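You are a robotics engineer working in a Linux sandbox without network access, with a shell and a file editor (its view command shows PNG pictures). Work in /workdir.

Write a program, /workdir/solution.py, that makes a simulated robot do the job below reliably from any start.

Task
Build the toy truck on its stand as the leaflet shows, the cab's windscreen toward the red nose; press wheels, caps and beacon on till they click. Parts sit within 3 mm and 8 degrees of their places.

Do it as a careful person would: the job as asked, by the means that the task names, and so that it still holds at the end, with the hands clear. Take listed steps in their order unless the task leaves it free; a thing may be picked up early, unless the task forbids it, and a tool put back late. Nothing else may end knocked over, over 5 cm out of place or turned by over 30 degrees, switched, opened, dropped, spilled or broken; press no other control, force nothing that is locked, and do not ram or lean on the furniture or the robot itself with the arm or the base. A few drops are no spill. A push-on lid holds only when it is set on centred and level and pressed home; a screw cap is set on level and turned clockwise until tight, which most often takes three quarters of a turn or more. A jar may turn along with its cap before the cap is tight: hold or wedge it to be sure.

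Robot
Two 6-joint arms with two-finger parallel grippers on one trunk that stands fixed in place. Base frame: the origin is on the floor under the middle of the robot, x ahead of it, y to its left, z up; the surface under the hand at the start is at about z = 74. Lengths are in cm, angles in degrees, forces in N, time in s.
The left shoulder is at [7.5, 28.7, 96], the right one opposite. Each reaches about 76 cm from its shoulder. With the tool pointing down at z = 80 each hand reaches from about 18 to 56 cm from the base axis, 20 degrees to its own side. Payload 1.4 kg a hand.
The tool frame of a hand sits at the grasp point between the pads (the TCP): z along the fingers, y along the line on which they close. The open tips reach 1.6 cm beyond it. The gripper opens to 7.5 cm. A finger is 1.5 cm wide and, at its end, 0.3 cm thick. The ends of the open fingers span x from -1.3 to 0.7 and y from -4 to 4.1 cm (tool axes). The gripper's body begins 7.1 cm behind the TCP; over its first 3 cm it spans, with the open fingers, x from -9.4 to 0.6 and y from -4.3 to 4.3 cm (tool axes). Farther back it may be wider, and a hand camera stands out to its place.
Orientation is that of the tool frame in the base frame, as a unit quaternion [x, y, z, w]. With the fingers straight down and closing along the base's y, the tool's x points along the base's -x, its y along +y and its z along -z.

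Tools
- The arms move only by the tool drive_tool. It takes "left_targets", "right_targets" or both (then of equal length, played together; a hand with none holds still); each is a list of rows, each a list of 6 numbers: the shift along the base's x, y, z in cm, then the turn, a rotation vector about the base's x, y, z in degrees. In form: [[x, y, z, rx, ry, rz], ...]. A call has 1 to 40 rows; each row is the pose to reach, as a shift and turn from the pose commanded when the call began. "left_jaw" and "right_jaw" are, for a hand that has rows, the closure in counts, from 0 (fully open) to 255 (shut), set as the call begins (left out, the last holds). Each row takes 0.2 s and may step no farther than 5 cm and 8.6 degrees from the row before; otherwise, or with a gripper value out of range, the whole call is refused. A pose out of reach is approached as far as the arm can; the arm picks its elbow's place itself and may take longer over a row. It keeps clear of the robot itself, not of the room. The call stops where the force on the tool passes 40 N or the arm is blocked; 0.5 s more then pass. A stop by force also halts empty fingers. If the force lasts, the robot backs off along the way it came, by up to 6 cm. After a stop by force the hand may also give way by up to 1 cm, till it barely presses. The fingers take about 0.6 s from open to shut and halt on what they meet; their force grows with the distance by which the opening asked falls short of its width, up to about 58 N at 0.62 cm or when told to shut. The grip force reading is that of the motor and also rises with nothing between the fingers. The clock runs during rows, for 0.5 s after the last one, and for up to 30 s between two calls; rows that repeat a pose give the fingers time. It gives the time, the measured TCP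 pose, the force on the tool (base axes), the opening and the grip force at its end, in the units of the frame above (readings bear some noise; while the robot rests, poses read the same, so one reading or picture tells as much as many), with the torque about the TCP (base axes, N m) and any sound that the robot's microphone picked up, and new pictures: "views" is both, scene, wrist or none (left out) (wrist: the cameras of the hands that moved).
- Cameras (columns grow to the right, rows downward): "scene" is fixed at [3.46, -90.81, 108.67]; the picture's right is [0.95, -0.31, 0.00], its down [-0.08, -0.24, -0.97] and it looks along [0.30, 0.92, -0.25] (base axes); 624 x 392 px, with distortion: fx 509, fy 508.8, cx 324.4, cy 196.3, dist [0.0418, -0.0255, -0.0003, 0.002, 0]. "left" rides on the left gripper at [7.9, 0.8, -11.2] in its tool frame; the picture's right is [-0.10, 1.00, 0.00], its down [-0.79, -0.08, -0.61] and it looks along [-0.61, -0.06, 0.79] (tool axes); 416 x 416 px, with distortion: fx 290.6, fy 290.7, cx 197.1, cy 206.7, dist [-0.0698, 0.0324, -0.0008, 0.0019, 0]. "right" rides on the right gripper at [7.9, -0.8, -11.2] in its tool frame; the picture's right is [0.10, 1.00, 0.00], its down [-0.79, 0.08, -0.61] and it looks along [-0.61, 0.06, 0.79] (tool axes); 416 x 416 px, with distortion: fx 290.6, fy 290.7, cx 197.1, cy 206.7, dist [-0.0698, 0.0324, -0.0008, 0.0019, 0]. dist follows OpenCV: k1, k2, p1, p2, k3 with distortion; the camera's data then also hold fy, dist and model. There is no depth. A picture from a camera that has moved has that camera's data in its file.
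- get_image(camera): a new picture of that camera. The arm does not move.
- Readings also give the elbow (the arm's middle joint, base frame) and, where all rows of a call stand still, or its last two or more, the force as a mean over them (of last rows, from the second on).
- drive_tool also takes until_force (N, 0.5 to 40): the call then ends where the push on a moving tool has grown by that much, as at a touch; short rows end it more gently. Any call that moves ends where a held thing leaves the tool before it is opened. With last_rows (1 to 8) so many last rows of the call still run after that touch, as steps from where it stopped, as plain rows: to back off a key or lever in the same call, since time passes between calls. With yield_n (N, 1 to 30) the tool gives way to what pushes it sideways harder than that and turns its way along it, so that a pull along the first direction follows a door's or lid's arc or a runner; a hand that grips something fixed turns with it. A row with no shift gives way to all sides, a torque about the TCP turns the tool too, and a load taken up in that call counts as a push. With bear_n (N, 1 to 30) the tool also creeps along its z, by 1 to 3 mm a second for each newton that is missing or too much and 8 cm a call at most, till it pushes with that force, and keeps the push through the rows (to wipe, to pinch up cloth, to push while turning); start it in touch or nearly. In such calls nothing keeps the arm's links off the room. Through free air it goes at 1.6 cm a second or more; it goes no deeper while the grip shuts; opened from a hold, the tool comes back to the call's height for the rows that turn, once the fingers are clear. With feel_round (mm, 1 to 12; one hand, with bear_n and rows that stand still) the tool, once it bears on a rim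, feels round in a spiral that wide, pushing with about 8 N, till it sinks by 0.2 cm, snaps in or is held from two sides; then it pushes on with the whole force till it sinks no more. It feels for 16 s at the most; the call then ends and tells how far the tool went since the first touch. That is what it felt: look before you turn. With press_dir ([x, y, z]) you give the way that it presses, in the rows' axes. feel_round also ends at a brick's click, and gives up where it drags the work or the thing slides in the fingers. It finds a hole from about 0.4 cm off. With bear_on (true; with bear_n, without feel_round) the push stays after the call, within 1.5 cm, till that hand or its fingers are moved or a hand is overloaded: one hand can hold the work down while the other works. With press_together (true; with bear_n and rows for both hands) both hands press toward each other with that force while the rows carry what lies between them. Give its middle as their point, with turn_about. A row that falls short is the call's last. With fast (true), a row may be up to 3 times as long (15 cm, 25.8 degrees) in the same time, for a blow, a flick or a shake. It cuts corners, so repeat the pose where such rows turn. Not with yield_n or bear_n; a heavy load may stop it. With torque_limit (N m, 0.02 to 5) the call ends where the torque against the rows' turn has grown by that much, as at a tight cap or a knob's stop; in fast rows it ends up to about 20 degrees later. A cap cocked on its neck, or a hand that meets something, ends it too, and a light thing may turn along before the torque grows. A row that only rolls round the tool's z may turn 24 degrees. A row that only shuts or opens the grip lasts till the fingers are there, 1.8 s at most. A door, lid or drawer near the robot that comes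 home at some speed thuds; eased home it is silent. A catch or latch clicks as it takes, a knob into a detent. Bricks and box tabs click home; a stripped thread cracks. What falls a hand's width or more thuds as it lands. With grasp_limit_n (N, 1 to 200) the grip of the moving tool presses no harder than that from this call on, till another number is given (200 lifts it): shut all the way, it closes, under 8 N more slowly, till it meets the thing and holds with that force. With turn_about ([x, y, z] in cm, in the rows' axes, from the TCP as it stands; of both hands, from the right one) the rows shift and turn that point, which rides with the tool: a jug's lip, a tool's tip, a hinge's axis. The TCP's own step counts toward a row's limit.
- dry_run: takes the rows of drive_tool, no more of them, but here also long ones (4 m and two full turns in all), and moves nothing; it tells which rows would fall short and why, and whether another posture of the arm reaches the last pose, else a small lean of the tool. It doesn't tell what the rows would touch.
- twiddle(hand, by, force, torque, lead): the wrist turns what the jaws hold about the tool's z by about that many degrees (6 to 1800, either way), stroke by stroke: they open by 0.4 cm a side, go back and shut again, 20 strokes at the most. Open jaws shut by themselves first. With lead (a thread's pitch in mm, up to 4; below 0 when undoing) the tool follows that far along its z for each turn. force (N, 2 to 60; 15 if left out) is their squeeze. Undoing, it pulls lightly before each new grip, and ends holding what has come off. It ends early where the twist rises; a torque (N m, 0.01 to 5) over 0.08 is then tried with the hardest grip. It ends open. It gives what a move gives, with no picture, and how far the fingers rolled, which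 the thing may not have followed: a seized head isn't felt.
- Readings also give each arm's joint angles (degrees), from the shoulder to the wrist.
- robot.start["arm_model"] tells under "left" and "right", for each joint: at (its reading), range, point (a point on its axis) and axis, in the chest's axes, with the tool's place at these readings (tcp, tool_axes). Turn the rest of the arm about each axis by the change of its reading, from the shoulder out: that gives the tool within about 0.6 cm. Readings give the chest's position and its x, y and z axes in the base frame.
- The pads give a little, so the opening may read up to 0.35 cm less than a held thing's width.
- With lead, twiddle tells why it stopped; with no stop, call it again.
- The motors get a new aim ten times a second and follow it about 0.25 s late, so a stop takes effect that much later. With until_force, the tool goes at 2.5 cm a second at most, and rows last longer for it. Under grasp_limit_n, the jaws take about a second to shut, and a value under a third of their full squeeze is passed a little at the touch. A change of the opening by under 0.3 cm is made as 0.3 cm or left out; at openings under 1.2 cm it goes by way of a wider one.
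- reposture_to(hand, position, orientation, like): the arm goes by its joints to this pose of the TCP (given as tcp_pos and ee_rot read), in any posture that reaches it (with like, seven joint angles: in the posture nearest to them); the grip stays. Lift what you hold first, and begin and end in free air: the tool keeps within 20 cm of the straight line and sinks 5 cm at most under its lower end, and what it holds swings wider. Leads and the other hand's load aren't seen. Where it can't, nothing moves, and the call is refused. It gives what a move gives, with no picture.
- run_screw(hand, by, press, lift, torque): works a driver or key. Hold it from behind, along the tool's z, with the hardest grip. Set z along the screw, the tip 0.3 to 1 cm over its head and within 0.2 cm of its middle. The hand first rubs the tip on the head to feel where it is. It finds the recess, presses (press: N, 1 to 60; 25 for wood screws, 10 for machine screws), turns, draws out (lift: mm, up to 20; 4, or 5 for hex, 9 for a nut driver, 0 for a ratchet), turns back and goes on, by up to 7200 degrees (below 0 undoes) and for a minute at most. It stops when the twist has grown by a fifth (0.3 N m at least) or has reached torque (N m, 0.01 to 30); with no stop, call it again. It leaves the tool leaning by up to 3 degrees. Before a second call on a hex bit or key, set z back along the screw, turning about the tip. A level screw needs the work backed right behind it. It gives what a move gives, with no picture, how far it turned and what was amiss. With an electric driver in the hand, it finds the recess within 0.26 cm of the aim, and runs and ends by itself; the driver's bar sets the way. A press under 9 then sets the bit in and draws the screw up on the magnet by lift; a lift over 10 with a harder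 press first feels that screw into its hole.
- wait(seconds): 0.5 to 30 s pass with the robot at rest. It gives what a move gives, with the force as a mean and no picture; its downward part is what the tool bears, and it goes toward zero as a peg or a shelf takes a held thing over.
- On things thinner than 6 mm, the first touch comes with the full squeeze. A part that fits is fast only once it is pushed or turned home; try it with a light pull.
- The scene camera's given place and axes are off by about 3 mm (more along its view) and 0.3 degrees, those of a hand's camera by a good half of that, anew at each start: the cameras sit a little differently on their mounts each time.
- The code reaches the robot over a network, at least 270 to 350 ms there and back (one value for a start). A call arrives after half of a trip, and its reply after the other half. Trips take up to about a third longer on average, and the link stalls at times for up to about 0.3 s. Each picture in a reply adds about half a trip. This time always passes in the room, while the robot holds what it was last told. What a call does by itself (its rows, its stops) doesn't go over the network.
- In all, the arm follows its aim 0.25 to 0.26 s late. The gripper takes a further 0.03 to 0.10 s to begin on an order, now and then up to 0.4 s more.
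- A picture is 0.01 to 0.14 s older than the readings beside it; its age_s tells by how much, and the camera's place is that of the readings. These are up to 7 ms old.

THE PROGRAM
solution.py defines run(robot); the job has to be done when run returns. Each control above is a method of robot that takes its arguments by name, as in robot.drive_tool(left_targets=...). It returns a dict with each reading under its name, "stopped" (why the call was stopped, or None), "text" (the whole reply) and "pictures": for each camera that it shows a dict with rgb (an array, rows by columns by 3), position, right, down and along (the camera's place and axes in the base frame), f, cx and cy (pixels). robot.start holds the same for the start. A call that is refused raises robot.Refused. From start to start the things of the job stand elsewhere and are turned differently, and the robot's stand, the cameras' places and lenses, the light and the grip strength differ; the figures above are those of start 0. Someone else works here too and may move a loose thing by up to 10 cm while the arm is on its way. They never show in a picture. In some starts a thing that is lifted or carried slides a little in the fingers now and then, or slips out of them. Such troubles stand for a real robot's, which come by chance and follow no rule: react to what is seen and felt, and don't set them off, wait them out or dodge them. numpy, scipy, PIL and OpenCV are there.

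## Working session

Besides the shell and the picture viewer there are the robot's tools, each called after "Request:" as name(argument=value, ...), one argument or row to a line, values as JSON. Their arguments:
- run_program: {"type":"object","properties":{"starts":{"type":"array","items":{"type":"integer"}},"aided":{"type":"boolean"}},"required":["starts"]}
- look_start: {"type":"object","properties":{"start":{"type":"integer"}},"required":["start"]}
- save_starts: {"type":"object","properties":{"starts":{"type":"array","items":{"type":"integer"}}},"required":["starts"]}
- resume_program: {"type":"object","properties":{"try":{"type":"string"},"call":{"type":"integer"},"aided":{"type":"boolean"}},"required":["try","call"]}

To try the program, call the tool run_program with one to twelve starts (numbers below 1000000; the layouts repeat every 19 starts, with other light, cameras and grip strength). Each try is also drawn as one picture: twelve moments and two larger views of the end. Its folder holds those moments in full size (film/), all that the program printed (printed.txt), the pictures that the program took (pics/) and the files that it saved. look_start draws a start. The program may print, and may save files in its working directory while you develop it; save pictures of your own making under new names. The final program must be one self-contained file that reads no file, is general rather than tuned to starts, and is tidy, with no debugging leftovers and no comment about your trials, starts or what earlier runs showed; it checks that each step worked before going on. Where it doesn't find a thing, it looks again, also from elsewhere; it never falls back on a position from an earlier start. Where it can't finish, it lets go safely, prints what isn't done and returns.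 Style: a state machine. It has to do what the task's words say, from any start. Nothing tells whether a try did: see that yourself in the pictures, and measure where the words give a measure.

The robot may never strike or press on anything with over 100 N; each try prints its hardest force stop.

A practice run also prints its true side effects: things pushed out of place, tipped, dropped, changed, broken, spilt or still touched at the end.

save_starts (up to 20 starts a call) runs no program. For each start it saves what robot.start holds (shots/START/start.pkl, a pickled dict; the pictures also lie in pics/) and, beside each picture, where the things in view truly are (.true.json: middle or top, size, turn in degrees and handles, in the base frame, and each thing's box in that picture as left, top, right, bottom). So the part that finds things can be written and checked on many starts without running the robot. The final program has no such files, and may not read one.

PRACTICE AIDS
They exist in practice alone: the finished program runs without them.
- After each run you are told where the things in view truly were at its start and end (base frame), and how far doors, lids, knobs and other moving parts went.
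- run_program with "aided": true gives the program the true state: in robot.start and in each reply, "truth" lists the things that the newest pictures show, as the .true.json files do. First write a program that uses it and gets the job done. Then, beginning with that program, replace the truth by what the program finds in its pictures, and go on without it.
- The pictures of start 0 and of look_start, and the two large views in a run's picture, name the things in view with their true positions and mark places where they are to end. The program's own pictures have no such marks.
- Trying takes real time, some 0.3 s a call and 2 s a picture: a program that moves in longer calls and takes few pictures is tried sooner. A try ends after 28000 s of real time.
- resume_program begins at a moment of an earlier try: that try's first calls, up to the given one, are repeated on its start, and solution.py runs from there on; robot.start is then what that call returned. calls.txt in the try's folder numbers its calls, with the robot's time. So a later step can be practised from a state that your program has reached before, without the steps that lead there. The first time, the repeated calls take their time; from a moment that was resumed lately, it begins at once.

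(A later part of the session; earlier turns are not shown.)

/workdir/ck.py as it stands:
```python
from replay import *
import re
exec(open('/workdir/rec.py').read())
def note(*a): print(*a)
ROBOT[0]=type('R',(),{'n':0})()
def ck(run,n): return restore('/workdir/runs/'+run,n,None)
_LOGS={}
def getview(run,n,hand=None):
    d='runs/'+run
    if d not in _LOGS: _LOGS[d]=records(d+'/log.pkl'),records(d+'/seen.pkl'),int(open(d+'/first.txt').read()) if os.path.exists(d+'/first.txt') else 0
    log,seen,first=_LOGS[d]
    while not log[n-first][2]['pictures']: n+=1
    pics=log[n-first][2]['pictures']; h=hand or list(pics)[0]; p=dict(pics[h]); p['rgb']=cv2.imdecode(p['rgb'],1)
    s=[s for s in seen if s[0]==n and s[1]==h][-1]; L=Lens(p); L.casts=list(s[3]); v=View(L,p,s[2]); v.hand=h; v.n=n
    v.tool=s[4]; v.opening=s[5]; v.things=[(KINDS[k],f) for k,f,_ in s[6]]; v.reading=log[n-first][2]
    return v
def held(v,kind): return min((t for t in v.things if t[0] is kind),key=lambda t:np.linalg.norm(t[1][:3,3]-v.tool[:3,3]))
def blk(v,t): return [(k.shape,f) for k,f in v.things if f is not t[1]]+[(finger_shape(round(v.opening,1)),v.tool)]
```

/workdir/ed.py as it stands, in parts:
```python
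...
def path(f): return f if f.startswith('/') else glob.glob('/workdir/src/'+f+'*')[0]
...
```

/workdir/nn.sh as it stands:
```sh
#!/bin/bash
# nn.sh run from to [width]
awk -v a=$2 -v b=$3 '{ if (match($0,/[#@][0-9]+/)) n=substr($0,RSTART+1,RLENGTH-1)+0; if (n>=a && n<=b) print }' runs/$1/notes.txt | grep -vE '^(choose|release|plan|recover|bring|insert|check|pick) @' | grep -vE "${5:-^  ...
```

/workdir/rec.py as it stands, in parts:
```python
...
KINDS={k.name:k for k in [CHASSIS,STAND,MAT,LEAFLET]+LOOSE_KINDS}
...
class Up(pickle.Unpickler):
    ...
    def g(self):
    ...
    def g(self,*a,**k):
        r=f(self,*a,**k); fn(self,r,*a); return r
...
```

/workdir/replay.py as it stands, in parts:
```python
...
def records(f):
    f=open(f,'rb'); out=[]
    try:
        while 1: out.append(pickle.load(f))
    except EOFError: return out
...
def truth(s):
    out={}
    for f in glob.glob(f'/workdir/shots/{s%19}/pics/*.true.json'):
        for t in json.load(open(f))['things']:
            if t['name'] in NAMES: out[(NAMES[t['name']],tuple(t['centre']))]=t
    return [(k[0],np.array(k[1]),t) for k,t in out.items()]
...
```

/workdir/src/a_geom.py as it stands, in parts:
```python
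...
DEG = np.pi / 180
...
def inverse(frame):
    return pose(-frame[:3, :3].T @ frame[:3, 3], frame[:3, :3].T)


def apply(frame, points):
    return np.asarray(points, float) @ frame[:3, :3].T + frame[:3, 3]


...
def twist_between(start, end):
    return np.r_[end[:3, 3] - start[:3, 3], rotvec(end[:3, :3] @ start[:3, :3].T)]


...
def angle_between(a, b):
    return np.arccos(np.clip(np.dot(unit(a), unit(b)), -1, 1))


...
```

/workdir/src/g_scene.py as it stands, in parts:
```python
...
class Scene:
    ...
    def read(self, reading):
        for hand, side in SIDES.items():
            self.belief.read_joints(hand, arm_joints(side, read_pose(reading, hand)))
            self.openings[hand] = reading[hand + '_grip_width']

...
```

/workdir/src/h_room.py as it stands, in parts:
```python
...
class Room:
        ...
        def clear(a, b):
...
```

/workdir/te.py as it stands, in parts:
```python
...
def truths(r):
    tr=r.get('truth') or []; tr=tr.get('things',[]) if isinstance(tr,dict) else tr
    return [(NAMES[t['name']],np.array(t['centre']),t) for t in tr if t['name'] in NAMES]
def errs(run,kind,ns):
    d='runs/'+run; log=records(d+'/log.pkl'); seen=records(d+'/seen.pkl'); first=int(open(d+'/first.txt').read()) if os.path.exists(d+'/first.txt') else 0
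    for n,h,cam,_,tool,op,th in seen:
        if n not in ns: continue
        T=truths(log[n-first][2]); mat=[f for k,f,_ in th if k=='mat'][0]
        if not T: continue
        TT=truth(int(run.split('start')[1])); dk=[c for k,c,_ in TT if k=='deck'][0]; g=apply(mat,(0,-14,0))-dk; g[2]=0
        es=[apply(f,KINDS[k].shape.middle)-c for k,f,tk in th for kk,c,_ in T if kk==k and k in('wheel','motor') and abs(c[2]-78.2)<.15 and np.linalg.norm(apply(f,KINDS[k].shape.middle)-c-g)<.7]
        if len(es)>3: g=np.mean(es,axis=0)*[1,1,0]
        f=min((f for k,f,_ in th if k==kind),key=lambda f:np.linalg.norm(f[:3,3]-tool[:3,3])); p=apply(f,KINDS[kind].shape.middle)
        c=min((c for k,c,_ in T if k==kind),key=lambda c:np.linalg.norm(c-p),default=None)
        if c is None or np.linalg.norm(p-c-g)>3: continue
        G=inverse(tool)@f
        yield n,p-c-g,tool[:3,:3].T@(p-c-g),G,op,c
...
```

```bash
cd /workdir && export OMP_NUM_THREADS=1 OPENBLAS_NUM_THREADS=1; ./nn.sh 017_start3 457 492 190 'XXX'; python3 show.py 017_start3 4 2 130,130,330,330 459 462 465 466 468 470 471 472 473 474 475 484
```

```text
 #457 r cab:76,91/64/1 bea:71,79/32/0 cap:59,98/20/0 cap:67,91/31/0
 move cap right w 1.3 cost 1.1 z [0.02 0.01 -1.] [0. 0. -1.] from [26. -23.3 75.7] to [36.1 -6.5 80.7] seat
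 #458 r cap:68,80/32/0 cab:75,94/40/1 bea:73,89/27/0
 #459 r cap:62,79/29/0 cab:59,80/12/1 bea:94,100/22/0
 I jaws #461 1.16 
 #462 r cap:32,69/4/1! bea:74,88/29/0
 #463 r cap:36,77/6/2 cab:74,92/36/2 bea:58,82/28/0
 #464 r cha:35,67/43/0 sta:74,95/45/1 dec:62,84/55/0 mot:66,86/29/0 mot:86,97/20/0 whe:73,91/32/1 whe:55,80/21/0 spa:84,99/14/0 cap:24,46/11/2! cap:14,57/2/0! bat:46,87/17/0
 #465 r cha:39,70/43/0 sta:69,96/28/1 dec:59,74/39/0 mot:66,83/22/0 mot:83,94/11/0 whe:65,93/23/1 whe:58,86/21/0 spa:82,100/15/0 cap:24,44/11/2! cap:12,55/2/0! bat:45,89/11/0
 #466 r cha:41,70/45/0 sta:64,95/26/3 dec:65,83/42/1 mot:67,78/22/0 mot:82,95/13/0 whe:53,88/19/0 whe:59,81/23/0 spa:82,100/15/0 cap:29,52/14/2! cap:16,62/3/0! bat:41,83/10/0
 #467 r cha:44,74/48/0 sta:64,94/26/2 dec:65,80/42/0 mot:68,79/23/0 mot:79,96/11/0 whe:60,90/22/0 whe:58,86/23/0 spa:82,100/16/0 cap:28,45/13/2! cap:11,54/2/0! bat:50,89/13/0
 #468 r cha:41,73/46/0 sta:69,96/30/1 dec:66,86/46/0 mot:69,82/23/0 mot:80,99/12/0 whe:59,92/23/0 whe:61,84/24/0 spa:84,100/15/0 cap:27,52/13/2! cap:28,70/5/0! bat:43,83/10/0
 I mouth cap #468 off [0.05 0.03 1.2] ang 0.2 F [-0. 0. 2.] w 1.16 
 #469 r cha:45,77/47/0 sta:72,97/26/2 dec:66,86/40/0 mot:69,83/19/0 mot:81,98/10/0 whe:59,87/19/0 whe:62,88/22/0 spa:84,100/17/0 cap:30,46/14/2! cap:38,65/6/0 bat:49,87/11/0
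 I adv #469 off [-0.02 0.04 0.21] ang 0.1 F [0. 0. 1.] w 1.16 
 #470 r cha:45,80/47/0 sta:70,96/26/2 dec:63,75/37/0 mot:73,89/20/0 mot:77,96/8/0 whe:57,83/18/0 whe:63,87/22/0 spa:83,100/17/0 cap:28,42/13/2! cap:34,62/6/0 bat:42,87/8/0
 I adv #470 off [-0.03 0.03 0.03] ang 0.3 F [0. 0. 1.] w 1.16 
 I in #470 off [-0.03 0.03 0.03] ang 0.3 F [0. 0. 1.] w 1.16 
 #472 r cha:40,69/43/0 sta:70,96/32/1 dec:60,81/55/1 mot:67,83/24/0 mot:78,99/9/0 whe:57,85/19/0 whe:64,87/25/0 spa:82,94/14/0 cap:23,44/11/2! cap:36,44/17/5! bat:45,94/16/1
 #473 r cha:40,73/79/1 sta:69,93/46/0 dec:58,87/111/3 mot:79,94/38/0 mot:82,94/38/0 mot:56,91/25/0 mot:39,66/10/0 whe:57,85/24/0 whe:55,79/22/0 whe:55,77/8/1 whe:52,82/10/0 spa:75,100/15/0 c
 #474 r cha:59,81/32/0 sta:59,87/44/2 dec:57,86/90/2 mot:39,87/11/1 mot:16,58/3/3! mot:75,86/11/0 whe:70,88/38/1 whe:35,84/6/0 whe:72,98/12/0 spa:1,4/0/0! cap:41,68/19/0 cap:27,58/13/0! cab:
 #475 r cha:52,84/60/0 sta:59,86/45/2 dec:57,73/123/2 mot:25,100/3/0! mot:39,90/10/1 mot:39,80/9/0 mot:74,94/18/0 whe:72,92/40/1 whe:42,95/8/0 whe:79,89/39/1 whe:24,52/2/0! spa:57,100/7/0 ca
 SETBACK @475 check: the cap does not sit in its place
study @475 cap right
 #476 r cap:75,100/27/0
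 move cap right w 1.3 cost 1.2 z [0.02 -0.01 -1.] [0. 0. -1.] from [43.9 -31.1 75.7] to [36.1 -6.5 80.7] seat
 #477 r cap:86,100/34/0
 #478 r cap:29,91/9/0
 I jaws #480 1.18 
 #481 r 
 #482 r cap:10,53/1/0!
 #483 r cha:53,84/54/1 sta:58,88/45/2 dec:59,78/119/0 mot:41,88/10/1 mot:31,75/7/0 mot:78,90/19/0 whe:73,93/39/1 whe:78,92/17/1 whe:53,94/17/0 cap:26,68/3/0! cap:9,50/1/0! cab:76,82/48/1 bat
 #484 r cha:53,81/46/1 sta:53,85/41/1 dec:60,79/103/0 mot:38,92/9/1 mot:34,78/5/0! mot:84,92/19/0 whe:71,90/39/1 whe:72,95/9/0 whe:45,85/8/0 spa:1,11/0/0! cap:61,87/11/0 cap:7,51/1/0! cab:73
 #485 r cha:51,81/45/1 sta:55,87/43/2 dec:61,82/106/1 mot:41,93/9/0 mot:27,76/4/0! mot:83,91/19/0 whe:75,91/41/1 whe:78,98/11/0 whe:45,83/8/0 spa:1,11/0/0! cap:63,91/11/0 cap:8,49/1/0! cab:7
 #486 r cha:53,79/46/1 sta:54,86/41/2 dec:58,79/101/2 mot:36,88/8/0 mot:31,84/4/0! mot:85,92/19/0 whe:74,92/40/1 whe:74,97/10/0 whe:41,84/7/0 spa:4,29/0/0! cap:58,94/11/0 cap:8,49/1/0! cab:7
 #487 r cha:55,83/48/1 sta:56,86/45/2 dec:62,79/106/1 mot:36,87/9/0 mot:27,80/4/0! mot:86,92/20/0 whe:74,91/40/1 whe:72,96/10/0 whe:46,85/8/0 spa:3,22/0/0! cap:63,90/11/0 cap:8,52/1/0! cab:7
 #488 r cha:52,81/45/0 sta:53,85/39/2 dec:59,80/103/1 mot:39,91/8/0 mot:29,77/4/0! mot:82,92/20/0 whe:74,92/39/1 whe:76,94/10/0 whe:39,78/6/0 spa:3,22/0/0! cap:54,91/10/0 cap:10,51/1/0! cab:
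 #489 r cha:52,81/46/2 sta:55,86/42/1 dec:60,79/105/2 mot:37,90/8/0 mot:29,76/4/0! mot:86,92/20/0 whe:76,92/41/1 whe:79,97/11/0 whe:36,74/6/0 spa:3,22/0/0! cap:46,88/8/0 cap:9,49/1/0! cab:75
 #490 r cha:53,82/46/1 sta:55,85/41/2 dec:61,81/105/1 mot:34,86/8/0 mot:27,79/4/0! mot:85,92/20/0 whe:75,92/40/1 whe:67,83/8/0 whe:40,77/6/0 spa:3,23/0/0! cap:56,90/10/0 cap:9,51/1/0! cab:71
 SETBACK @490 insert: the cap does not line up with its place
put_down @491 cap right
 #492 r cap:6,49/1/0!
```

View /workdir/v/a.png

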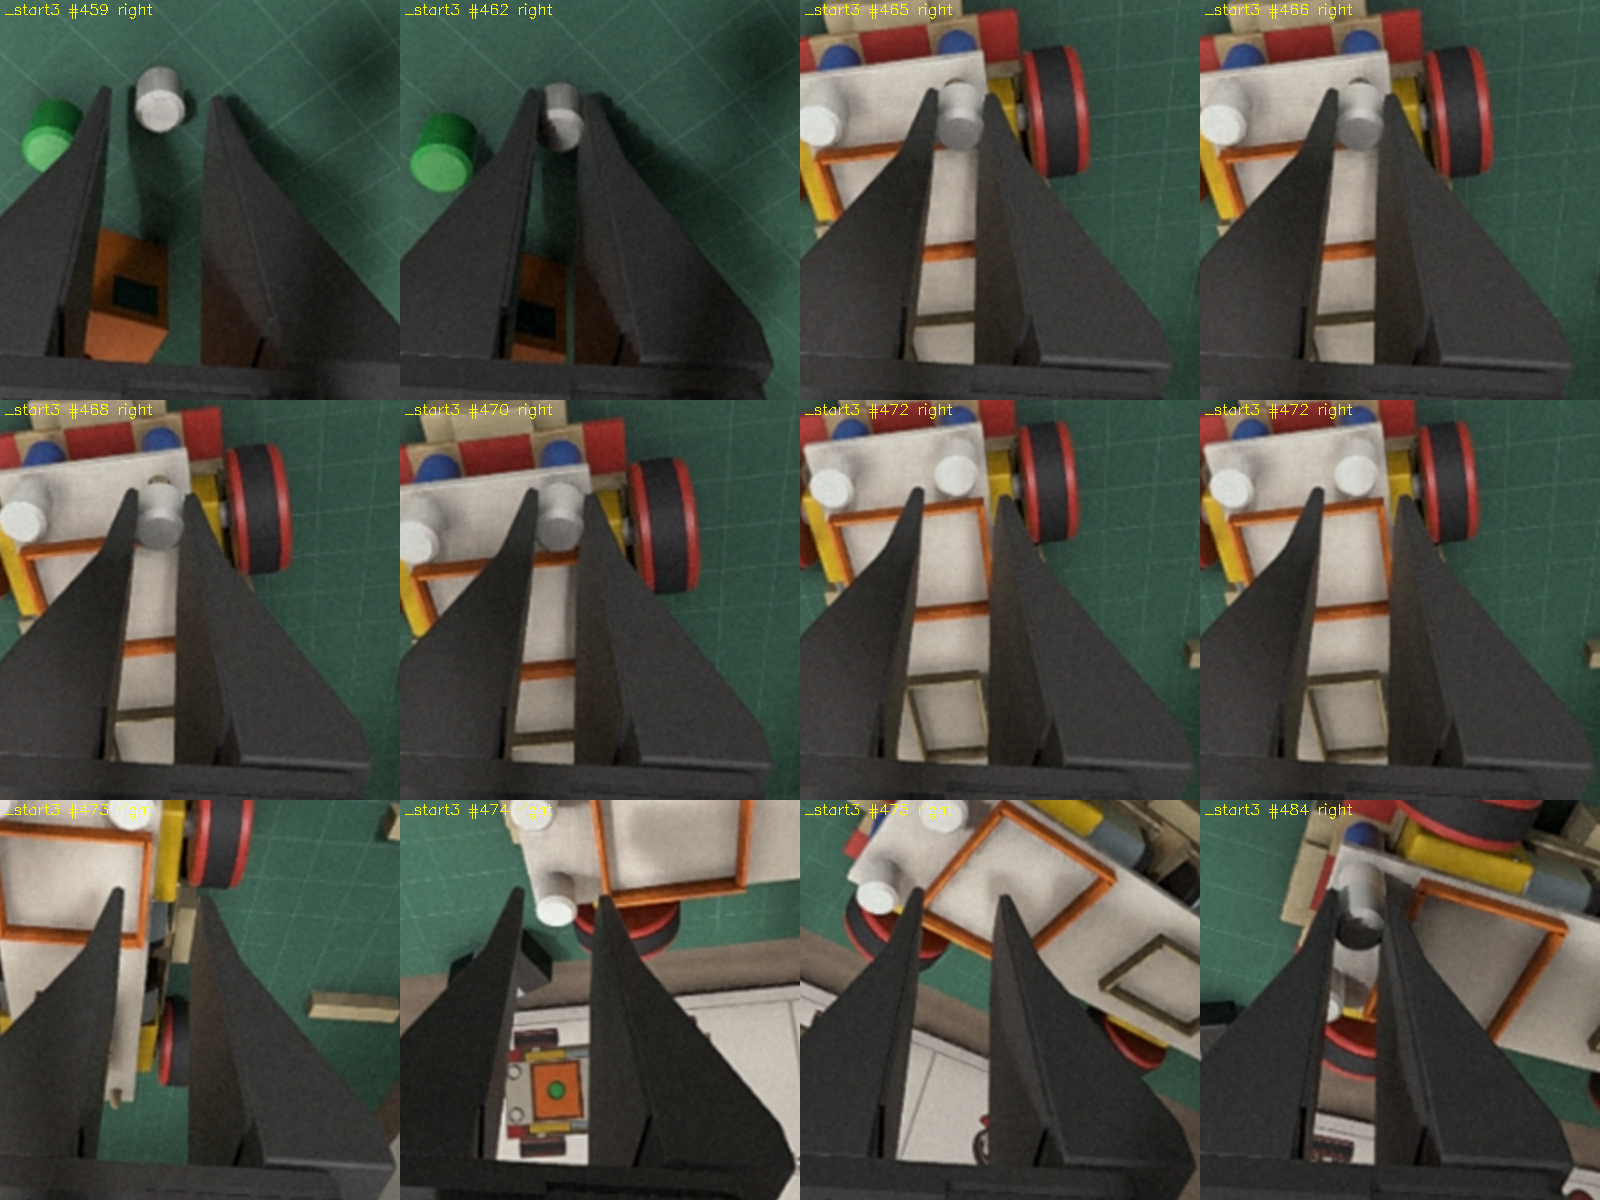

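```bash
cd /workdir && export OMP_NUM_THREADS=1 OPENBLAS_NUM_THREADS=1; cat > t44.py <<'E'
# true grip over time: truth centre in the READ tool frame corrected by estimate
from te import *
import glob
for d in sorted(glob.glob('runs/017_start*')):
    log=records(d+'/log.pkl'); seen=records(d+'/seen.pkl'); prev=None; out=[]
    for n,h,cam,_,tool,op,th in seen:
        r=log[n][2]
        if r.get(h+'_finger_force',0)<25 and 'finger_force' in str(r.keys()) : prev=None; continue
        c=[(k,inverse(tool)@f,tk) for k,f,tk in th if k in('motor','wheel','spacer','cap','deck') and np.linalg.norm((inverse(tool)@f)[:3,3]-[0,0,1])<(5 if k=='deck' else 2.6) and abs((inverse(tool)@f)[1,3])<.1]
        if not c or op<0.5: prev=None; continue
        k,G,tk=c[0]
        if prev and prev[0]==k and prev[2]==h and n-prev[3]<3:
            t=twist_between(prev[1],G); ang=angle_between(prev[1][:3,2],G[:3,2])/DEG
            if np.linalg.norm(t[:3])>0.15 or ang>4: out.append('%d %s %s %.0f'%(n,k[:3],(tool[:3,:3]@t[:3]).round(2),ang))
        prev=k,G,h,n
    print(d[-7:],len(out),'; '.join(out[:14]).replace('  ',' '))
E
python3 t44.py | cut -c1-620; grep -c "held thing left" runs/017_*/notes.txt
```

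```text
_start0 5 81 mot [ 0.05 0.01 -0.04] 5; 391 spa [ 0.07 -0.14 -0.24] 2; 461 spa [ 0.03 0.12 -0.19] 0; 554 cap [-0.17 0.05 -0.04] 27; 724 cap [ 0.06 -0.12 -0.14] 1
_start1 7 74 mot [0.01 0.08 0.3 ] 1; 114 mot [0.01 0.11 0.36] 1; 148 mot [ 0.  -0.07 0.33] 1; 168 mot [0.01 0.12 0.34] 1; 232 mot [ 0.01 0.18 -0.24] 3; 250 mot [-0.01 0.16 -0.04] 3; 423 spa [ 0.05 -0.13 -0.24] 1
start12 5 79 mot [ 0.07 0.08 -0.68] 1; 80 mot [ 0.03 -0.02 0.67] 2; 81 mot [ 0.02 -0.06 0.21] 2; 144 mot [-0.01 0.04 0.31] 1; 165 mot [-0.01 0.09 0.18] 1
start14 1 240 whe [ 0.01 0.01 -0.21] 1
start18 1 118 mot [-0.01 0.14 -0.19] 1
_start2 6 230 whe [0.13 0.08 0.09] 1; 334 spa [ 0.04 -0.12 -0.24] 1; 539 cap [-0.07 0.11 0.02] 18; 624 cap [-0.05 0.03 -0.1 ] 4; 746 cap [-0.2 -0.08 -0.08] 19; 758 cap [ 0.13 -0.1  0.01] 26
_start3 13 51 mot [0.  0.13 0.15] 1; 132 mot [ 0.02 -0.07 0.26] 1; 328 whe [ 0.18 -0.  -0.2 ] 1; 522 cap [-0.18 0.11 -0.14] 5; 562 cap [ 0.09 0.13 -0.05] 7; 563 cap [0.14 0.21 0. ] 3; 564 cap [-0.03 -0.04 -0.01] 4; 565 cap [-0.11 -0.17 -0.08] 1; 608 cap [-0.02 0.22 -0.02] 3; 628 cap [-0.13 -0.14 0.04] 6; 649 cap [-0.12 -0.09 -0.05] 0; 651 cap [0.09 0.07 0.02] 10; 653 cap [ 0.21 0.15 -0.08] 6
_start5 1 81 mot [-0.06 -0.01 0.27] 1
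_start6 24 130 mot [-0.  0.11 0.13] 1; 137 mot [-0.02 -0.06 0.23] 1; 138 mot [ 0.03 -0.01 -0.55] 2; 199 mot [0.  0.04 0.22] 1; 236 mot [0.01 0.05 0.22] 1; 313 whe [ 0.12 -0.  -0.14] 1; 347 whe [ 0.17 -0.05 -0.17] 2; 380 whe [ 0.  -0.05 -0.15] 0; 391 whe [ 0.16 -0.01 -0.15] 1; 442 whe [0.02 0.09 0.14] 2; 529 spa [ 0.21 -0.01 -0.07] 1; 593 cap [-0.04 0.31 0.05] 2; 649 cap [-0.07 -0.17 -0.04] 2; 651 cap [ 0.01 -0.17 -0.18] 13
_start7 12 78 mot [0.02 0.01 0.43] 0; 86 mot [-0.01 0.06 0.17] 0; 106 mot [0.02 0.03 0.43] 1; 126 mot [ 0.01 -0.11 0.34] 1; 133 mot [0.  0.21 0.26] 0; 181 mot [0.01 0.  0.4 ] 1; 224 mot [0.02 0.1 0.47] 1; 266 mot [ 0.02 -0.06 0.44] 1; 273 mot [0.  0.31 0.2 ] 0; 312 mot [ 0.01 -0.07 0.35] 1; 360 mot [0.02 0.19 0.35] 0; 381 mot [0.04 0.19 0.38] 1
_start8 4 49 mot [0.  0.02 0.18] 0; 108 mot [ 0.01 -0.04 0.34] 0; 311 spa [ 0.05 -0.15 -0.26] 1; 795 cap [-0.04 0.07 0. ] 14
_start9 0 
runs/017_start0/notes.txt:0
runs/017_start1/notes.txt:0
runs/017_start12/notes.txt:1
runs/017_start14/notes.txt:0
runs/017_start18/notes.txt:0
runs/017_start2/notes.txt:0
runs/017_start3/notes.txt:1
runs/017_start5/notes.txt:0
runs/017_start6/notes.txt:0
runs/017_start7/notes.txt:0
runs/017_start8/notes.txt:0
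runs/017_start9/notes.txt:0
```

```bash
cd /workdir && export OMP_NUM_THREADS=1 OPENBLAS_NUM_THREADS=1; python3 tab.py motor 017 | cut -c1-200; ./nn.sh 017_start7 70 100 150; python3 te.py 017_start7 motor 70 100 | cut -c1-150
```

```text
017_0 @50 mot l 1.86 z0.0,-0.2 to46,0 pecks 1 -0.02,-0.01>-0.01,-0.02|0.16 sits-0.04/
017_0 @85 mot l 1.86 z-0.0,0.0 to40,0 pecks 1 -0.03,-0.00>-0.06,0.06|0.08 sits-0.06/
017_0 @112 mot r 1.86 z0.0,-0.0 to41,-8 pecks 1 0.01,0.02>0.02,0.02|0.10 sits-0.07/
017_0 @139 mot r 1.86 z0.0,-0.0 to46,-8 pecks 1 -0.00,-0.08>-0.08,0.04|0.34 sits-0.10/
017_1 @37 mot r 1.86 z0.0,-0.0 to50,-18 pecks 1 -0.03,0.03>-0.03,0.01|0.23 sits-0.10/
017_1 @67 mot r 1.86 z0.0,-0.0 to45,-18 pecks 6 0.02,-0.04>-0.01,-0.02|0.73 -0.11,-0.01>-0.11,-0.01|0.76 @99 insert: not go in
017_1 @105 mot r 1.86 z0.0,-0.0 to45,-18 pecks 3 0.02,0.01>-0.02,0.02|0.84 -0.04,-0.05>-0.00,-0.04|0.72 @133 insert: with its place
017_1 @139 mot r 1.86 z0.0,0.2 to45,-18 pecks 0  @153 insert: with its place
017_1 @159 mot r 1.86 z-0.0,-0.1 to45,-18 pecks 6 0.01,0.01>-0.02,0.03|0.77 -0.08,-0.01>-0.10,0.00|0.77 @192 insert: not go in
017_1 @198 mot r 1.86 z0.0,0.2 to51,-10 pecks 1 0.02,-0.02>0.14,0.05|0.09 sits-0.04/
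017_1 @224 mot r 1.86 z0.0,-0.0 to45,-18 pecks 1 -0.01,-0.02>-0.04,-0.00|0.03 sits-0.04/
017_1 @254 mot r 1.86 z0.0,-0.0 to45,-10 pecks 1 -0.01,0.03>0.02,0.01|0.29 sits0.01/
017_12 @38 mot l 1.86 z0.0,-0.2 to45,1 pecks 1 -0.05,-0.01>-0.03,0.04|0.15 sits-0.04/
017_12 @66 mot r 1.86 z0.0,-0.0 to45,-8 pecks 0  
017_12 @68 mot r 1.86 z0.0,-0.0 to45,-8 pecks 0  
017_12 @70 mot r 1.86 z0.0,-0.0 to45,-8 pecks 0  
017_12 @72 mot r 1.86 z0.0,-0.0 to45,-8 pecks 1 -0.00,0.04>-0.02,0.01|0.26 sits-0.02/
017_12 @88 mot l 6.3 z0.0,-0.6 rest pecks 0  @95 put_down: can; nothing moved)
017_12 @110 mot r 1.86 z0.0,0.2 to51,-8 pecks 6 -0.05,0.01>-0.11,0.16|0.71 -0.10,0.03>-0.14,0.02|1.00 @147 insert: not go in
017_12 @154 mot r 1.86 z-0.0,0.3 to51,-8 pecks 1 0.04,0.07>-0.05,-0.04|0.28 sits-0.01/; @173 plan: take the motor; @175 plan: take the motor; @177 plan: take the motor
017_14 @41 mot r 1.86 z0.0,0.2 to45,-12 pecks 0  
017_14 @46 mot r 1.86 z0.0,-0.0 to45,-12 pecks 1 0.01,0.04>0.02,-0.02|-0.05 sits-0.04/
017_14 @75 mot l 1.86 z-0.0,-0.3 to45,-4 pecks 1 0.00,-0.02>-0.04,-0.04|0.05 sits0.12/
017_14 @104 mot r 1.86 z0.0,0.2 to50,-4 pecks 1 -0.04,0.03>0.02,0.04|0.05 sits-0.02/
017_14 @150 mot r 1.86 z-0.0,-0.0 to50,-12 pecks 1 0.05,-0.03>-0.01,0.07|0.13 sits-0.08/
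017_18 @49 mot r 1.86 z0.0,-0.0 to40,-13 pecks 1 -0.06,-0.02>-0.04,-0.01|0.09 sits-0.04/
017_18 @79 mot r 1.86 z-0.0,0.1 to46,-5 pecks 1 -0.01,0.06>0.01,0.03|0.09 sits0.00/
017_18 @108 mot r 1.86 z0.0,-0.0 to46,-13 pecks 1 0.01,0.01>-0.07,0.05|0.18 sits-0.10/; @289 search: on its way
017_2 @60 mot l 1.86 z-0.0,-0.1 to40,-4 pecks 1 -0.02,0.06>-0.07,0.02|0.07 sits-0.06/
017_2 @77 mot l 6.3 z0.6,0.0 to35,-12 pecks 1 -0.05,0.04>-0.03,0.03|0.11 sits-0.08/
017_2 @105 mot l 1.86 z0.0,-0.0 to35,-4 pecks 2 0.01,-0.06>0.14,0.04|0.36 0.01,-0.00>-0.02,-0.02|0.21 sits-0.02/
017_2 @138 mot r 6.3 z-0.3,-0.0 to40,-12 pecks 1 -0.04,-0.05>-0.10,0.08|0.40 sits-0.16/
017_3 @42 mot l 1.86 z0.0,-0.0 to35,6 pecks 2 0.00,-0.01>0.04,0.03|0.40 -0.05,0.05>-0.05,0.07|0.14 sits-0.05/
017_3 @90 mot l 1.86 z0.0,-0.1 to41,-2 pecks 1 -0.02,0.00>-0.06,0.03|0.04 sits0.00/
017_3 @106 mot l 6.3 z0.0,-0.0 rest pecks 0  @108 study: be seen clearly
017_3 @122 mot l 1.86 z-0.0,-0.2 to35,-2 pecks 6 -0.04,0.03>-0.04,0.06|0.68 -0.09,-0.02>-0.07,-0.00|0.71 @157 insert: not go in
017_3 @164 mot l 1.86 z-0.0,-0.0 to35,-2 pecks 1 -0.00,0.00>-0.08,-0.02|0.13 sits0.06/
017_3 @190 mot l 1.86 z-0.0,-0.0 to41,6 pecks 1 0.05,-0.01>-0.00,0.07|0.05 sits-0.09/
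017_5 @42 mot l 1.86 z0.1,-0.1 to56,5 pecks 2 -0.03,0.02>0.04,0.18|0.44 0.04,0.00>0.10,-0.12|0.22 sits-0.02/
017_5 @74 mot l 1.86 z-0.0,0.1 to51,5 pecks 5 0.00,-0.03>0.00,0.02|0.57 0.11,0.03>0.20,0.06|0.25 @110 release: can; nothing moved); @110 recover: can; nothing moved); @110 recover: can; nothing moved)
017_6 @42 mot l 1.86 z0.0,-0.0 to50,10 pecks 1 -0.06,0.02>-0.05,0.02|0.19 sits-0.04/
017_6 @68 mot l 1.86 z0.0,-0.3 to56,2 pecks 0  
017_6 @70 mot l 1.86 z0.0,-0.3 to56,2 pecks 0  
017_6 @72 mot l 1.86 z0.0,-0.3 to56,2 pecks 0  
017_6 @74 mot l 1.86 z0.0,-0.3 to56,2 pecks 0  
017_6 @76 mot l 1.86 z0.0,-0.3 to56,2 pecks 0  
017_6 @78 mot l 1.86 z0.0,-0.3 to56,2 pecks 1 0.09,0.02>-0.03,-0.01|0.08 sits-0.09/
017_6 @120 mot l 1.86 z-0.0,-0.2 to56,10 pecks 0  
017_6 @122 mot l 1.86 z0.0,-0.2 to56,10 pecks 1 0.04,-0.02>0.03,-0.03|0.76 @140 insert: with its place
017_6 @146 mot l 1.86 z0.0,-0.3 to56,10 pecks 1 0.00,0.02>-0.02,-0.03|0.18 sits-0.02/
017_6 @183 mot l 1.86 z0.0,-0.2 to51,2 pecks 6 -0.04,-0.05>0.09,0.15|0.55 -0.07,-0.00>-0.06,0.07|0.58 @220 insert: not go in
017_6 @226 mot l 1.86 z-0.0,-0.2 to50,2 pecks 6 0.07,0.04>-0.02,0.13|0.61 -0.12,0.00>-0.11,0.02|0.62 @273 insert: not go in
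017_6 @279 mot l 1.86 z0.1,-0.2 to50,2 pecks 1 0.00,0.01>-0.14,-0.06|0.22 sits0.04/
017_7 @42 mot l 1.86 z0.0,-0.0 to40,6 pecks 1 0.06,-0.03>0.01,0.04|0.13 sits-0.04/
017_7 @70 mot l 1.86 z0.0,0.0 to35,-2 pecks 1 0.01,0.08>0.27,0.07|0.54 @91 insert: with its place
017_7 @98 mot l 1.86 z0.0,-0.0 to35,-2 pecks 0  @112 insert: with its place
017_7 @118 mot l 1.86 z0.0,0.1 to35,-2 pecks 6 -0.05,-0.03>0.31,0.02|0.43 -0.06,0.06>-0.06,0.06|0.53 @167 insert: not go in
017_7 @173 mot l 1.86 z0.0,-0.1 to35,-2 pecks 6 0.03,-0.00>0.31,0.03|0.56 -0.04,-0.04>-0.01,0.02|0.65 @208 insert: not go in
017_7 @215 mot l 1.86 z0.0,-0.2 to35,-2 pecks 6 0.02,0.05>0.16,0.05|0.66 -0.07,-0.02>-0.06,-0.00|0.63 @250 insert: not go in
017_7 @257 mot l 1.86 z0.0,-0.0 to35,-2 pecks 6 -0.02,-0.04>0.40,0.03|0.47 -0.06,-0.03>0.03,0.07|0.55 @298 insert: not go in
017_7 @304 mot l 1.86 z0.0,0.1 to35,-2 pecks 6 -0.06,-0.05>0.24,-0.00|0.58 -0.06,-0.02>0.02,0.00|0.71 @346 insert: not go in
017_7 @352 mot l 1.86 z-0.0,-0.2 to35,-2 pecks 0  @366 insert: with its place
017_7 @372 mot l 1.86 z0.0,-0.1 to35,-2 pecks 6 -0.02,-0.01>-0.06,0.03|0.92 -0.10,-0.00>-0.13,-0.01|0.68 @407 insert: not go in
017_8 @41 mot l 1.86 z-0.0,-0.2 to45,1 pecks 1 0.05,-0.02>-0.03,0.04|0.19 sits-0.05/
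017_8 @68 mot r 1.86 z-0.0,0.1 to51,-7 pecks 1 0.01,0.01>0.00,0.02|0.06 sits-0.08/
017_8 @97 mot r 1.86 z-0.0,-0.0 to45,-7 pecks 1 -0.04,-0.06>-0.07,-0.02|0.22 sits-0.05/
017_8 @140 mot l 1.86 z0.0,-0.2 to51,1 pecks 0  
017_8 @142 mot l 1.86 z0.0,-0.2 to51,1 pecks 0  
017_8 @144 mot l 1.86 z0.0,-0.2 to51,1 pecks 1 -0.00,0.05>0.00,0.03|0.09 sits-0.08/
017_9 @38 mot l 1.86 z0.0,-0.2 to56,10 pecks 2 -0.01,-0.04>0.02,0.12|0.43 -0.03,-0.04>-0.02,-0.01|0.21 sits-0.01/
017_9 @82 mot l 1.86 z-0.0,-0.3 to56,2 pecks 1 0.00,0.03>-0.00,-0.05|-0.03 sits-0.06/
017_9 @123 mot l 1.86 z0.1,-0.3 to61,10 pecks 1 -0.04,-0.01>-0.06,-0.10|-0.01 sits-0.12/; @145 study: be seen clearly; @148 plan: take the motor; @150 plan: take the motor
 move motor left w 1.86 cost 0.3 z [-0.02 -0.01 -1.] [0. 0. -1.] from [28.4 28.7 76.1] to [35.2 -2.3 78.2] seat
 I jaws #74 1.8 
 relocate #77 motor cha:50,76/96/1 sta:62,78/35/1 mot:24,36/3/5! mot:54,75/36/4 dec:62,76/81/2 cab:78,95/37/1 bat:37,62/7/1
 I mouth motor #82 off [0.01 0.08 1.] ang [0.3 0.3 0.1] F [1. 0. 14.] w 1.80 
 I adv #83 off [0.27 0.07 0.54] ang [0.1 -0.9 -0.2] F [1. -1. 20.] w 1.80 
 I adv #84 off [0.27 0.07 0.72] ang [-0.1 -1.3 -0.3] F [-1. -1. 6.] w 1.80 
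 relocate #85 motor cha:55,81/95/1 sta:73,92/33/1 mot:37,62/7/0 mot:41,72/23/1 dec:62,91/56/1 cab:78,97/33/0 bat:31,47/7/1!
 SETBACK @91 insert: the motor does not line up with its place
put_down @92 motor left
 I adv #94 off [-31.12 -7.2 -1.82] ang [-1.7 1.8 108.4] F [-0. -5. 23.] w 1.80 
study @96 motor left
 move motor left w 1.86 cost 0.6 z [-0.03 -0.01 -1.] [0. -0. -1.] from [28.3 28.8 76.2] to [35.3 -2.3 78.2] seat
70 err [ 0.01  0.04 -0.07] tool [0.   0.01 0.08] grip [1.68 0.98 6.19] ax [-0.7  -0.6  -0.39] w 6.79 z 76.2
71 err [ 0.01  0.04 -0.06] tool [-0.02  0.04  0.06] grip [ 0.36 -0.07  5.35] ax [-0.   -1.   -0.01] w 3.1 z 76.2
72 err [ 0.01  0.04 -0.06] tool [-0.02  0.04  0.06] grip [ 0.13 -0.05  2.91] ax [-0.   -1.   -0.01] w 3.1 z 76.2
75 err [ 0.04  0.02 -0.03] tool [-0.05  0.    0.03] grip [0.44 0.   1.75] ax [-0. -1.  0.] w 1.8 z 76.2
76 err [-0.   -0.01 -0.01] tool [ 0.01 -0.01  0.01] grip [ 0.51 -0.    1.77] ax [ 0.01 -1.    0.  ] w 1.8 z 79.1
77 err [-0.01  0.09  0.  ] tool [ 0.09 -0.01 -0.  ] grip [0.53 0.01 1.74] ax [ 0.01 -1.    0.  ] w 1.8 z 81.7
78 err [0.02 0.07 0.48] tool [-0.03  0.02 -0.49] grip [0.45 0.02 1.32] ax [ 0.01 -1.   -0.  ] w 1.8 z 78.8
79 err [0.06 0.12 0.46] tool [ 0.02  0.06 -0.48] grip [0.47 0.03 1.3 ] ax [ 0.01 -1.   -0.01] w 1.8 z 78.8
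80 err [0.08 0.15 0.46] tool [ 0.04  0.09 -0.48] grip [0.47 0.03 1.29] ax [ 0.01 -1.   -0.01] w 1.8 z 78.8
81 err [0.03 0.12 0.49] tool [ 0.01  0.04 -0.5 ] grip [0.48 0.03 1.28] ax [ 0.01 -1.   -0.01] w 1.8 z 78.7
82 err [0.04 0.12 0.49] tool [ 0.01  0.05 -0.5 ] grip [0.5  0.03 1.26] ax [ 0.01 -1.   -0.01] w 1.8 z 78.7
83 err [ 0.05 -0.04  0.33] tool [-0.12  0.06 -0.31] grip [0.5  0.03 1.26] ax [ 0.01 -1.   -0.01] w 1.8 z 78.4
85 err [ 0.07 -0.02  0.37] tool [-0.11  0.07 -0.35] grip [0.5  0.03 1.26] ax [ 0.01 -1.   -0.01] w 1.8 z 78.4
86 err [-0.01  0.08  0.47] tool [-0.09 -0.   -0.47] grip [0.49 0.03 1.09] ax [ 0.01 -1.   -0.01] w 1.8 z 78.7
87 err [0.02 0.08 0.49] tool [-0.1   0.03 -0.48] grip [0.5  0.03 1.09] ax [ 0.01 -1.   -0.01] w 1.8 z 78.7
88 err [0.02 0.08 0.47] tool [-0.1   0.03 -0.46] grip [0.5  0.03 1.09] ax [ 0.01 -1.   -0.01] w 1.8 z 78.7
89 err [0.02 0.07 0.47] tool [-0.1   0.03 -0.46] grip [0.51 0.03 1.09] ax [ 0.01 -1.   -0.01] w 1.8 z 78.7
90 err [0.03 0.06 0.44] tool [-0.11  0.03 -0.43] grip [0.51 0.04 1.1 ] ax [ 0.01 -1.   -0.  ] w 1.8 z 78.7
91 err [0.03 0.04 0.42] tool [-0.11  0.03 -0.41] grip [0.51 0.04 1.1 ] ax [ 0.01 -1.   -0.  ] w 1.8 z 78.7
93 err [-0.14  0.04  0.38] tool [-0.01  0.08 -0.4 ] grip [0.63 0.04 1.12] ax [ 0.01 -1.   -0.  ] w 1.8 z 77.9
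96 err [-0.26  0.01  0.23] tool [ 0.17  0.1  -0.29] grip [ 1.36 -0.08  3.66] ax [ 0.02 -1.   -0.  ] w 2.39 z 76.2
97 err [-0.06  0.05  0.03] tool [ 0.07 -0.   -0.04] grip [1.11 0.72 6.54] ax [-0.88 -0.46  0.15] w 2.39 z 76.2
98 err [ 0.    0.04 -0.05] tool [0.01 0.02 0.06] grip [1.64 1.11 6.05] ax [-0.69 -0.6  -0.4 ] w 2.39 z 76.2
99 err [-0.01  0.05 -0.03] tool [-0.01  0.05  0.03] grip [ 0.31 -0.16  5.05] ax [-0. -1. -0.] w 3.1 z 76.2
```

```bash
cd /workdir && export OMP_NUM_THREADS=1 OPENBLAS_NUM_THREADS=1; ./nn.sh 017_start7 72 80 150 XXX; python3 show.py 017_start7 3 2.2 100,90,340,330 76 77 78 +76 +77 +78
```

```text
 #72 l mot:38,65/44/0 mot:57,67/57/1 whe:37,84/4/0!
 I jaws #74 1.8 
 #75 l mot:37,55/30/2! mot:55,71/48/1 whe:28,79/2/0!
 #76 l mot:42,68/36/2 mot:58,70/64/0 whe:45,81/5/0!
 #77 l cha:50,76/96/1 sta:62,78/35/1 mot:24,36/3/5! mot:38,62/29/2 dec:62,76/81/2 cab:78,95/37/1 bat:37,62/7/1
 relocate #77 motor cha:50,76/96/1 sta:62,78/35/1 mot:24,36/3/5! mot:54,75/36/4 dec:62,76/81/2 cab:78,95/37/1 bat:37,62/7/1
 #78 l cha:50,74/88/1 sta:60,88/29/2 mot:16,24/3/2! mot:43,77/31/1 dec:68,90/73/1 cab:75,92/36/0 bat:37,55/8/0!
 #79 l cha:55,79/98/4 sta:57,75/27/1 mot:37,54/8/2! mot:46,78/34/1 dec:67,87/71/1 cab:77,94/38/0 bat:34,49/8/0!
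 #80 l cha:56,79/98/1 sta:64,89/29/1 mot:39,61/9/1 mot:48,80/33/0 dec:67,88/70/0 cab:75,98/36/0 bat:37,51/8/1!
```

View /workdir/v/a.png

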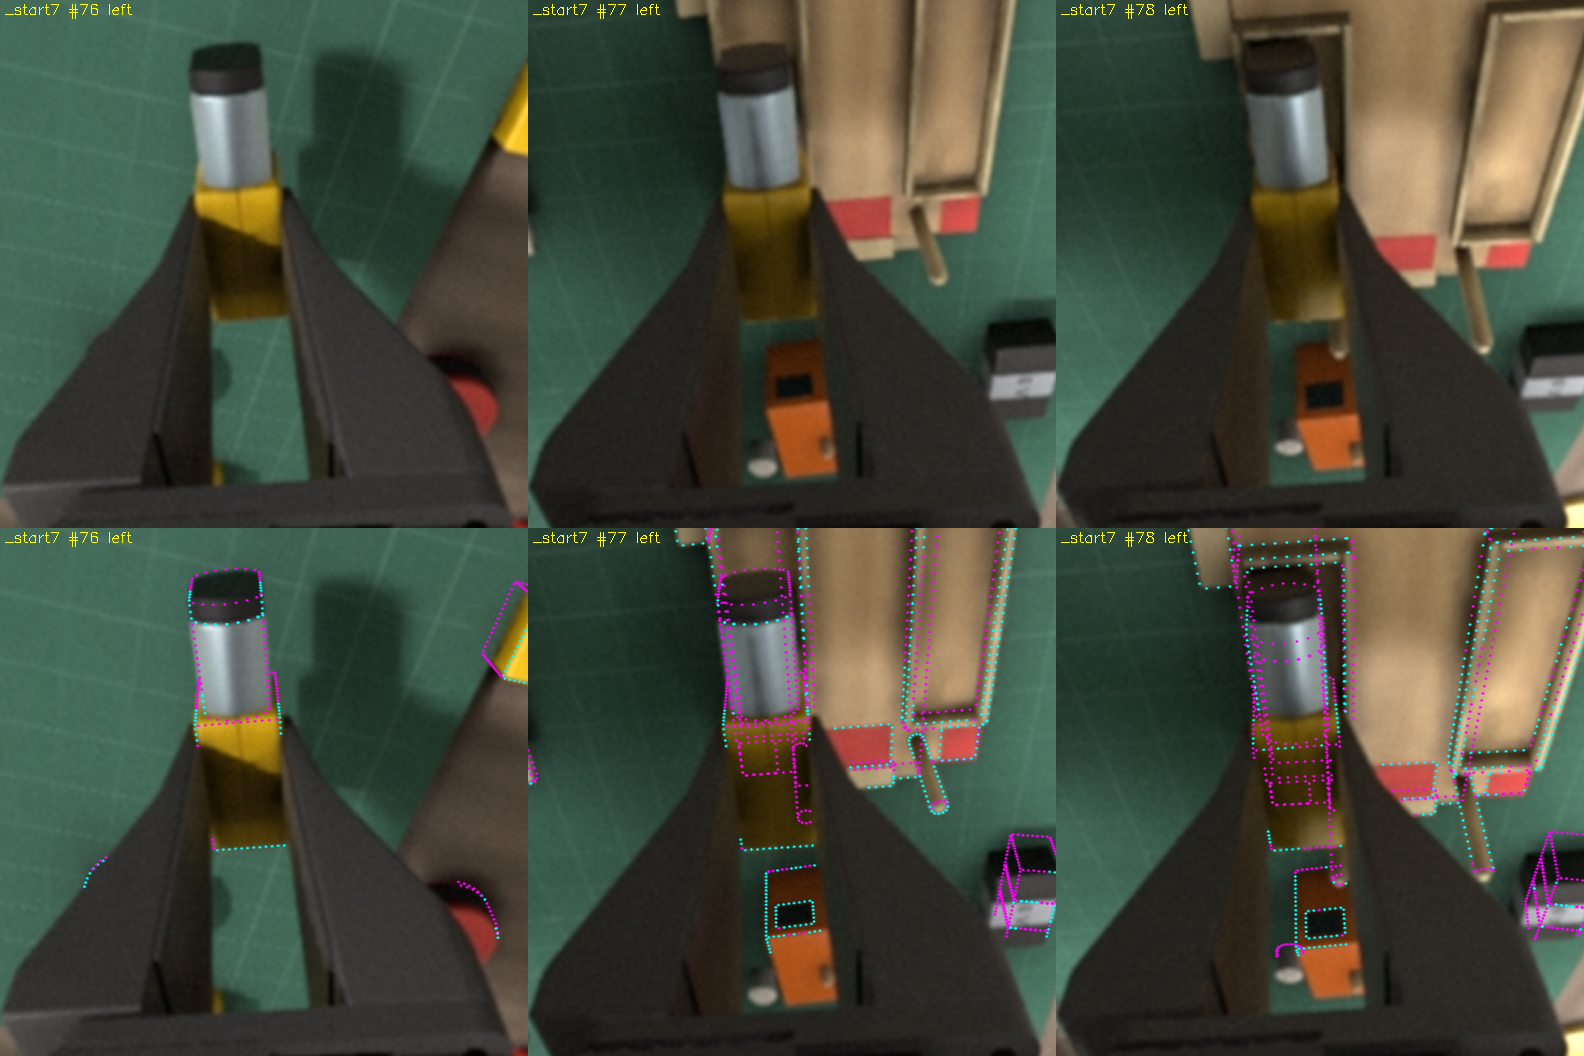

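```bash
cd /workdir && export OMP_NUM_THREADS=1 OPENBLAS_NUM_THREADS=1; cat > t44.py <<'E'
# true grip over time: truth centre in the estimated tool frame
from te import *
import glob,sys
for d in sorted(sum([glob.glob('runs/%s*'%p) for p in sys.argv[1:]],[])):
    log=records(d+'/log.pkl'); seen=records(d+'/seen.pkl'); cur=[]; out=[]; N=0
    first=int(open(d+'/first.txt').read()) if os.path.exists(d+'/first.txt') else 0
    TT=truth(int(d.split('start')[1])); dk=[c for k,c,_ in TT if k=='deck'][0]
    def flush():
        global N
        if len(cur)>2:
            N+=1; P=np.array([c[1] for c in cur]); st=[np.median(P[i:i+3],axis=0)-np.median(P[max(0,i-3):i],axis=0) for i in range(1,len(P))]
            i=int(np.argmax(np.linalg.norm(st,axis=1)))
            if np.linalg.norm(st[i])>0.25: out.append('%d %s %s'%(cur[i+1][0],cur[0][2][:3],st[i].round(2)))
        cur.clear()
    for n,h,cam,_,tool,op,th in seen:
        r=log[n-first][2]; T=truths(r)
        c=[(k,f) for k,f,tk in th if k in('motor','wheel','spacer','cap','deck','cab','battery') and np.linalg.norm((inverse(tool)@f)[:3,3]-[0,0,1])<(5 if k=='deck' else 2.6) and abs((inverse(tool)@f)[1,3])<.1]
        if not c or op<0.5 or r.get(h+'_finger_force',99)<25: flush(); continue
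        k,f=c[0]; mat=[f for k,f,_ in th if k=='mat'][0]; g=apply(mat,(0,-14,0))-dk; g[2]=0
        cs=[c+g for kk,c,_ in T if kk==k and np.linalg.norm(c+g-apply(f,KINDS[k].shape.middle))<1.5]
        if cs: cur.append((n,apply(inverse(tool),cs[0]),k))
    flush()
    print(d[-11:],N,'; '.join(out[:14]).replace('  ',' '))
E
python3 t44.py 017 | cut -c1-420; ls runs | sed 's/_start.*//' | uniq -c | tr '\n' ' '
```

```text
/017_start0 26 
/017_start1 24 33 mot [-0.17 -0.01 0.26]; 135 mot [-0.22 0.12 0.12]; 220 mot [-0.09 -0.35 0.1 ]; 250 mot [-0.03 -0.32 -0.05]; 317 whe [-0.19 -0.2  0.1 ]; 358 whe [-0.08 -0.18 0.17]; 387 whe [ 0.19 0.2 -0.1 ]; 436 spa [ 0.28 -0.11 -0.02]; 451 spa [ 0.2  0.19 -0.05]; 513 spa [-0.16 -0.05 -0.26]
017_start12 7 
017_start14 18 204 whe [ 1.02 -0.24 0.71]
017_start18 6 
/017_start2 28 
/017_start3 28 
/017_start5 4 
/017_start6 34 687 cap [-0.42 -0.16 0.29]; 728 cap [-0.38 -0.02 -0.04]
/017_start7 12 269 mot [ 0.13 0.04 -0.25]
/017_start8 30 
/017_start9 8 
      1 002       1 003       1 004       1 005       3 006       2 007       1 008       4 009       1 010       1 011       2 012       1 013       4 014       6 015      10 016      12 017 
```

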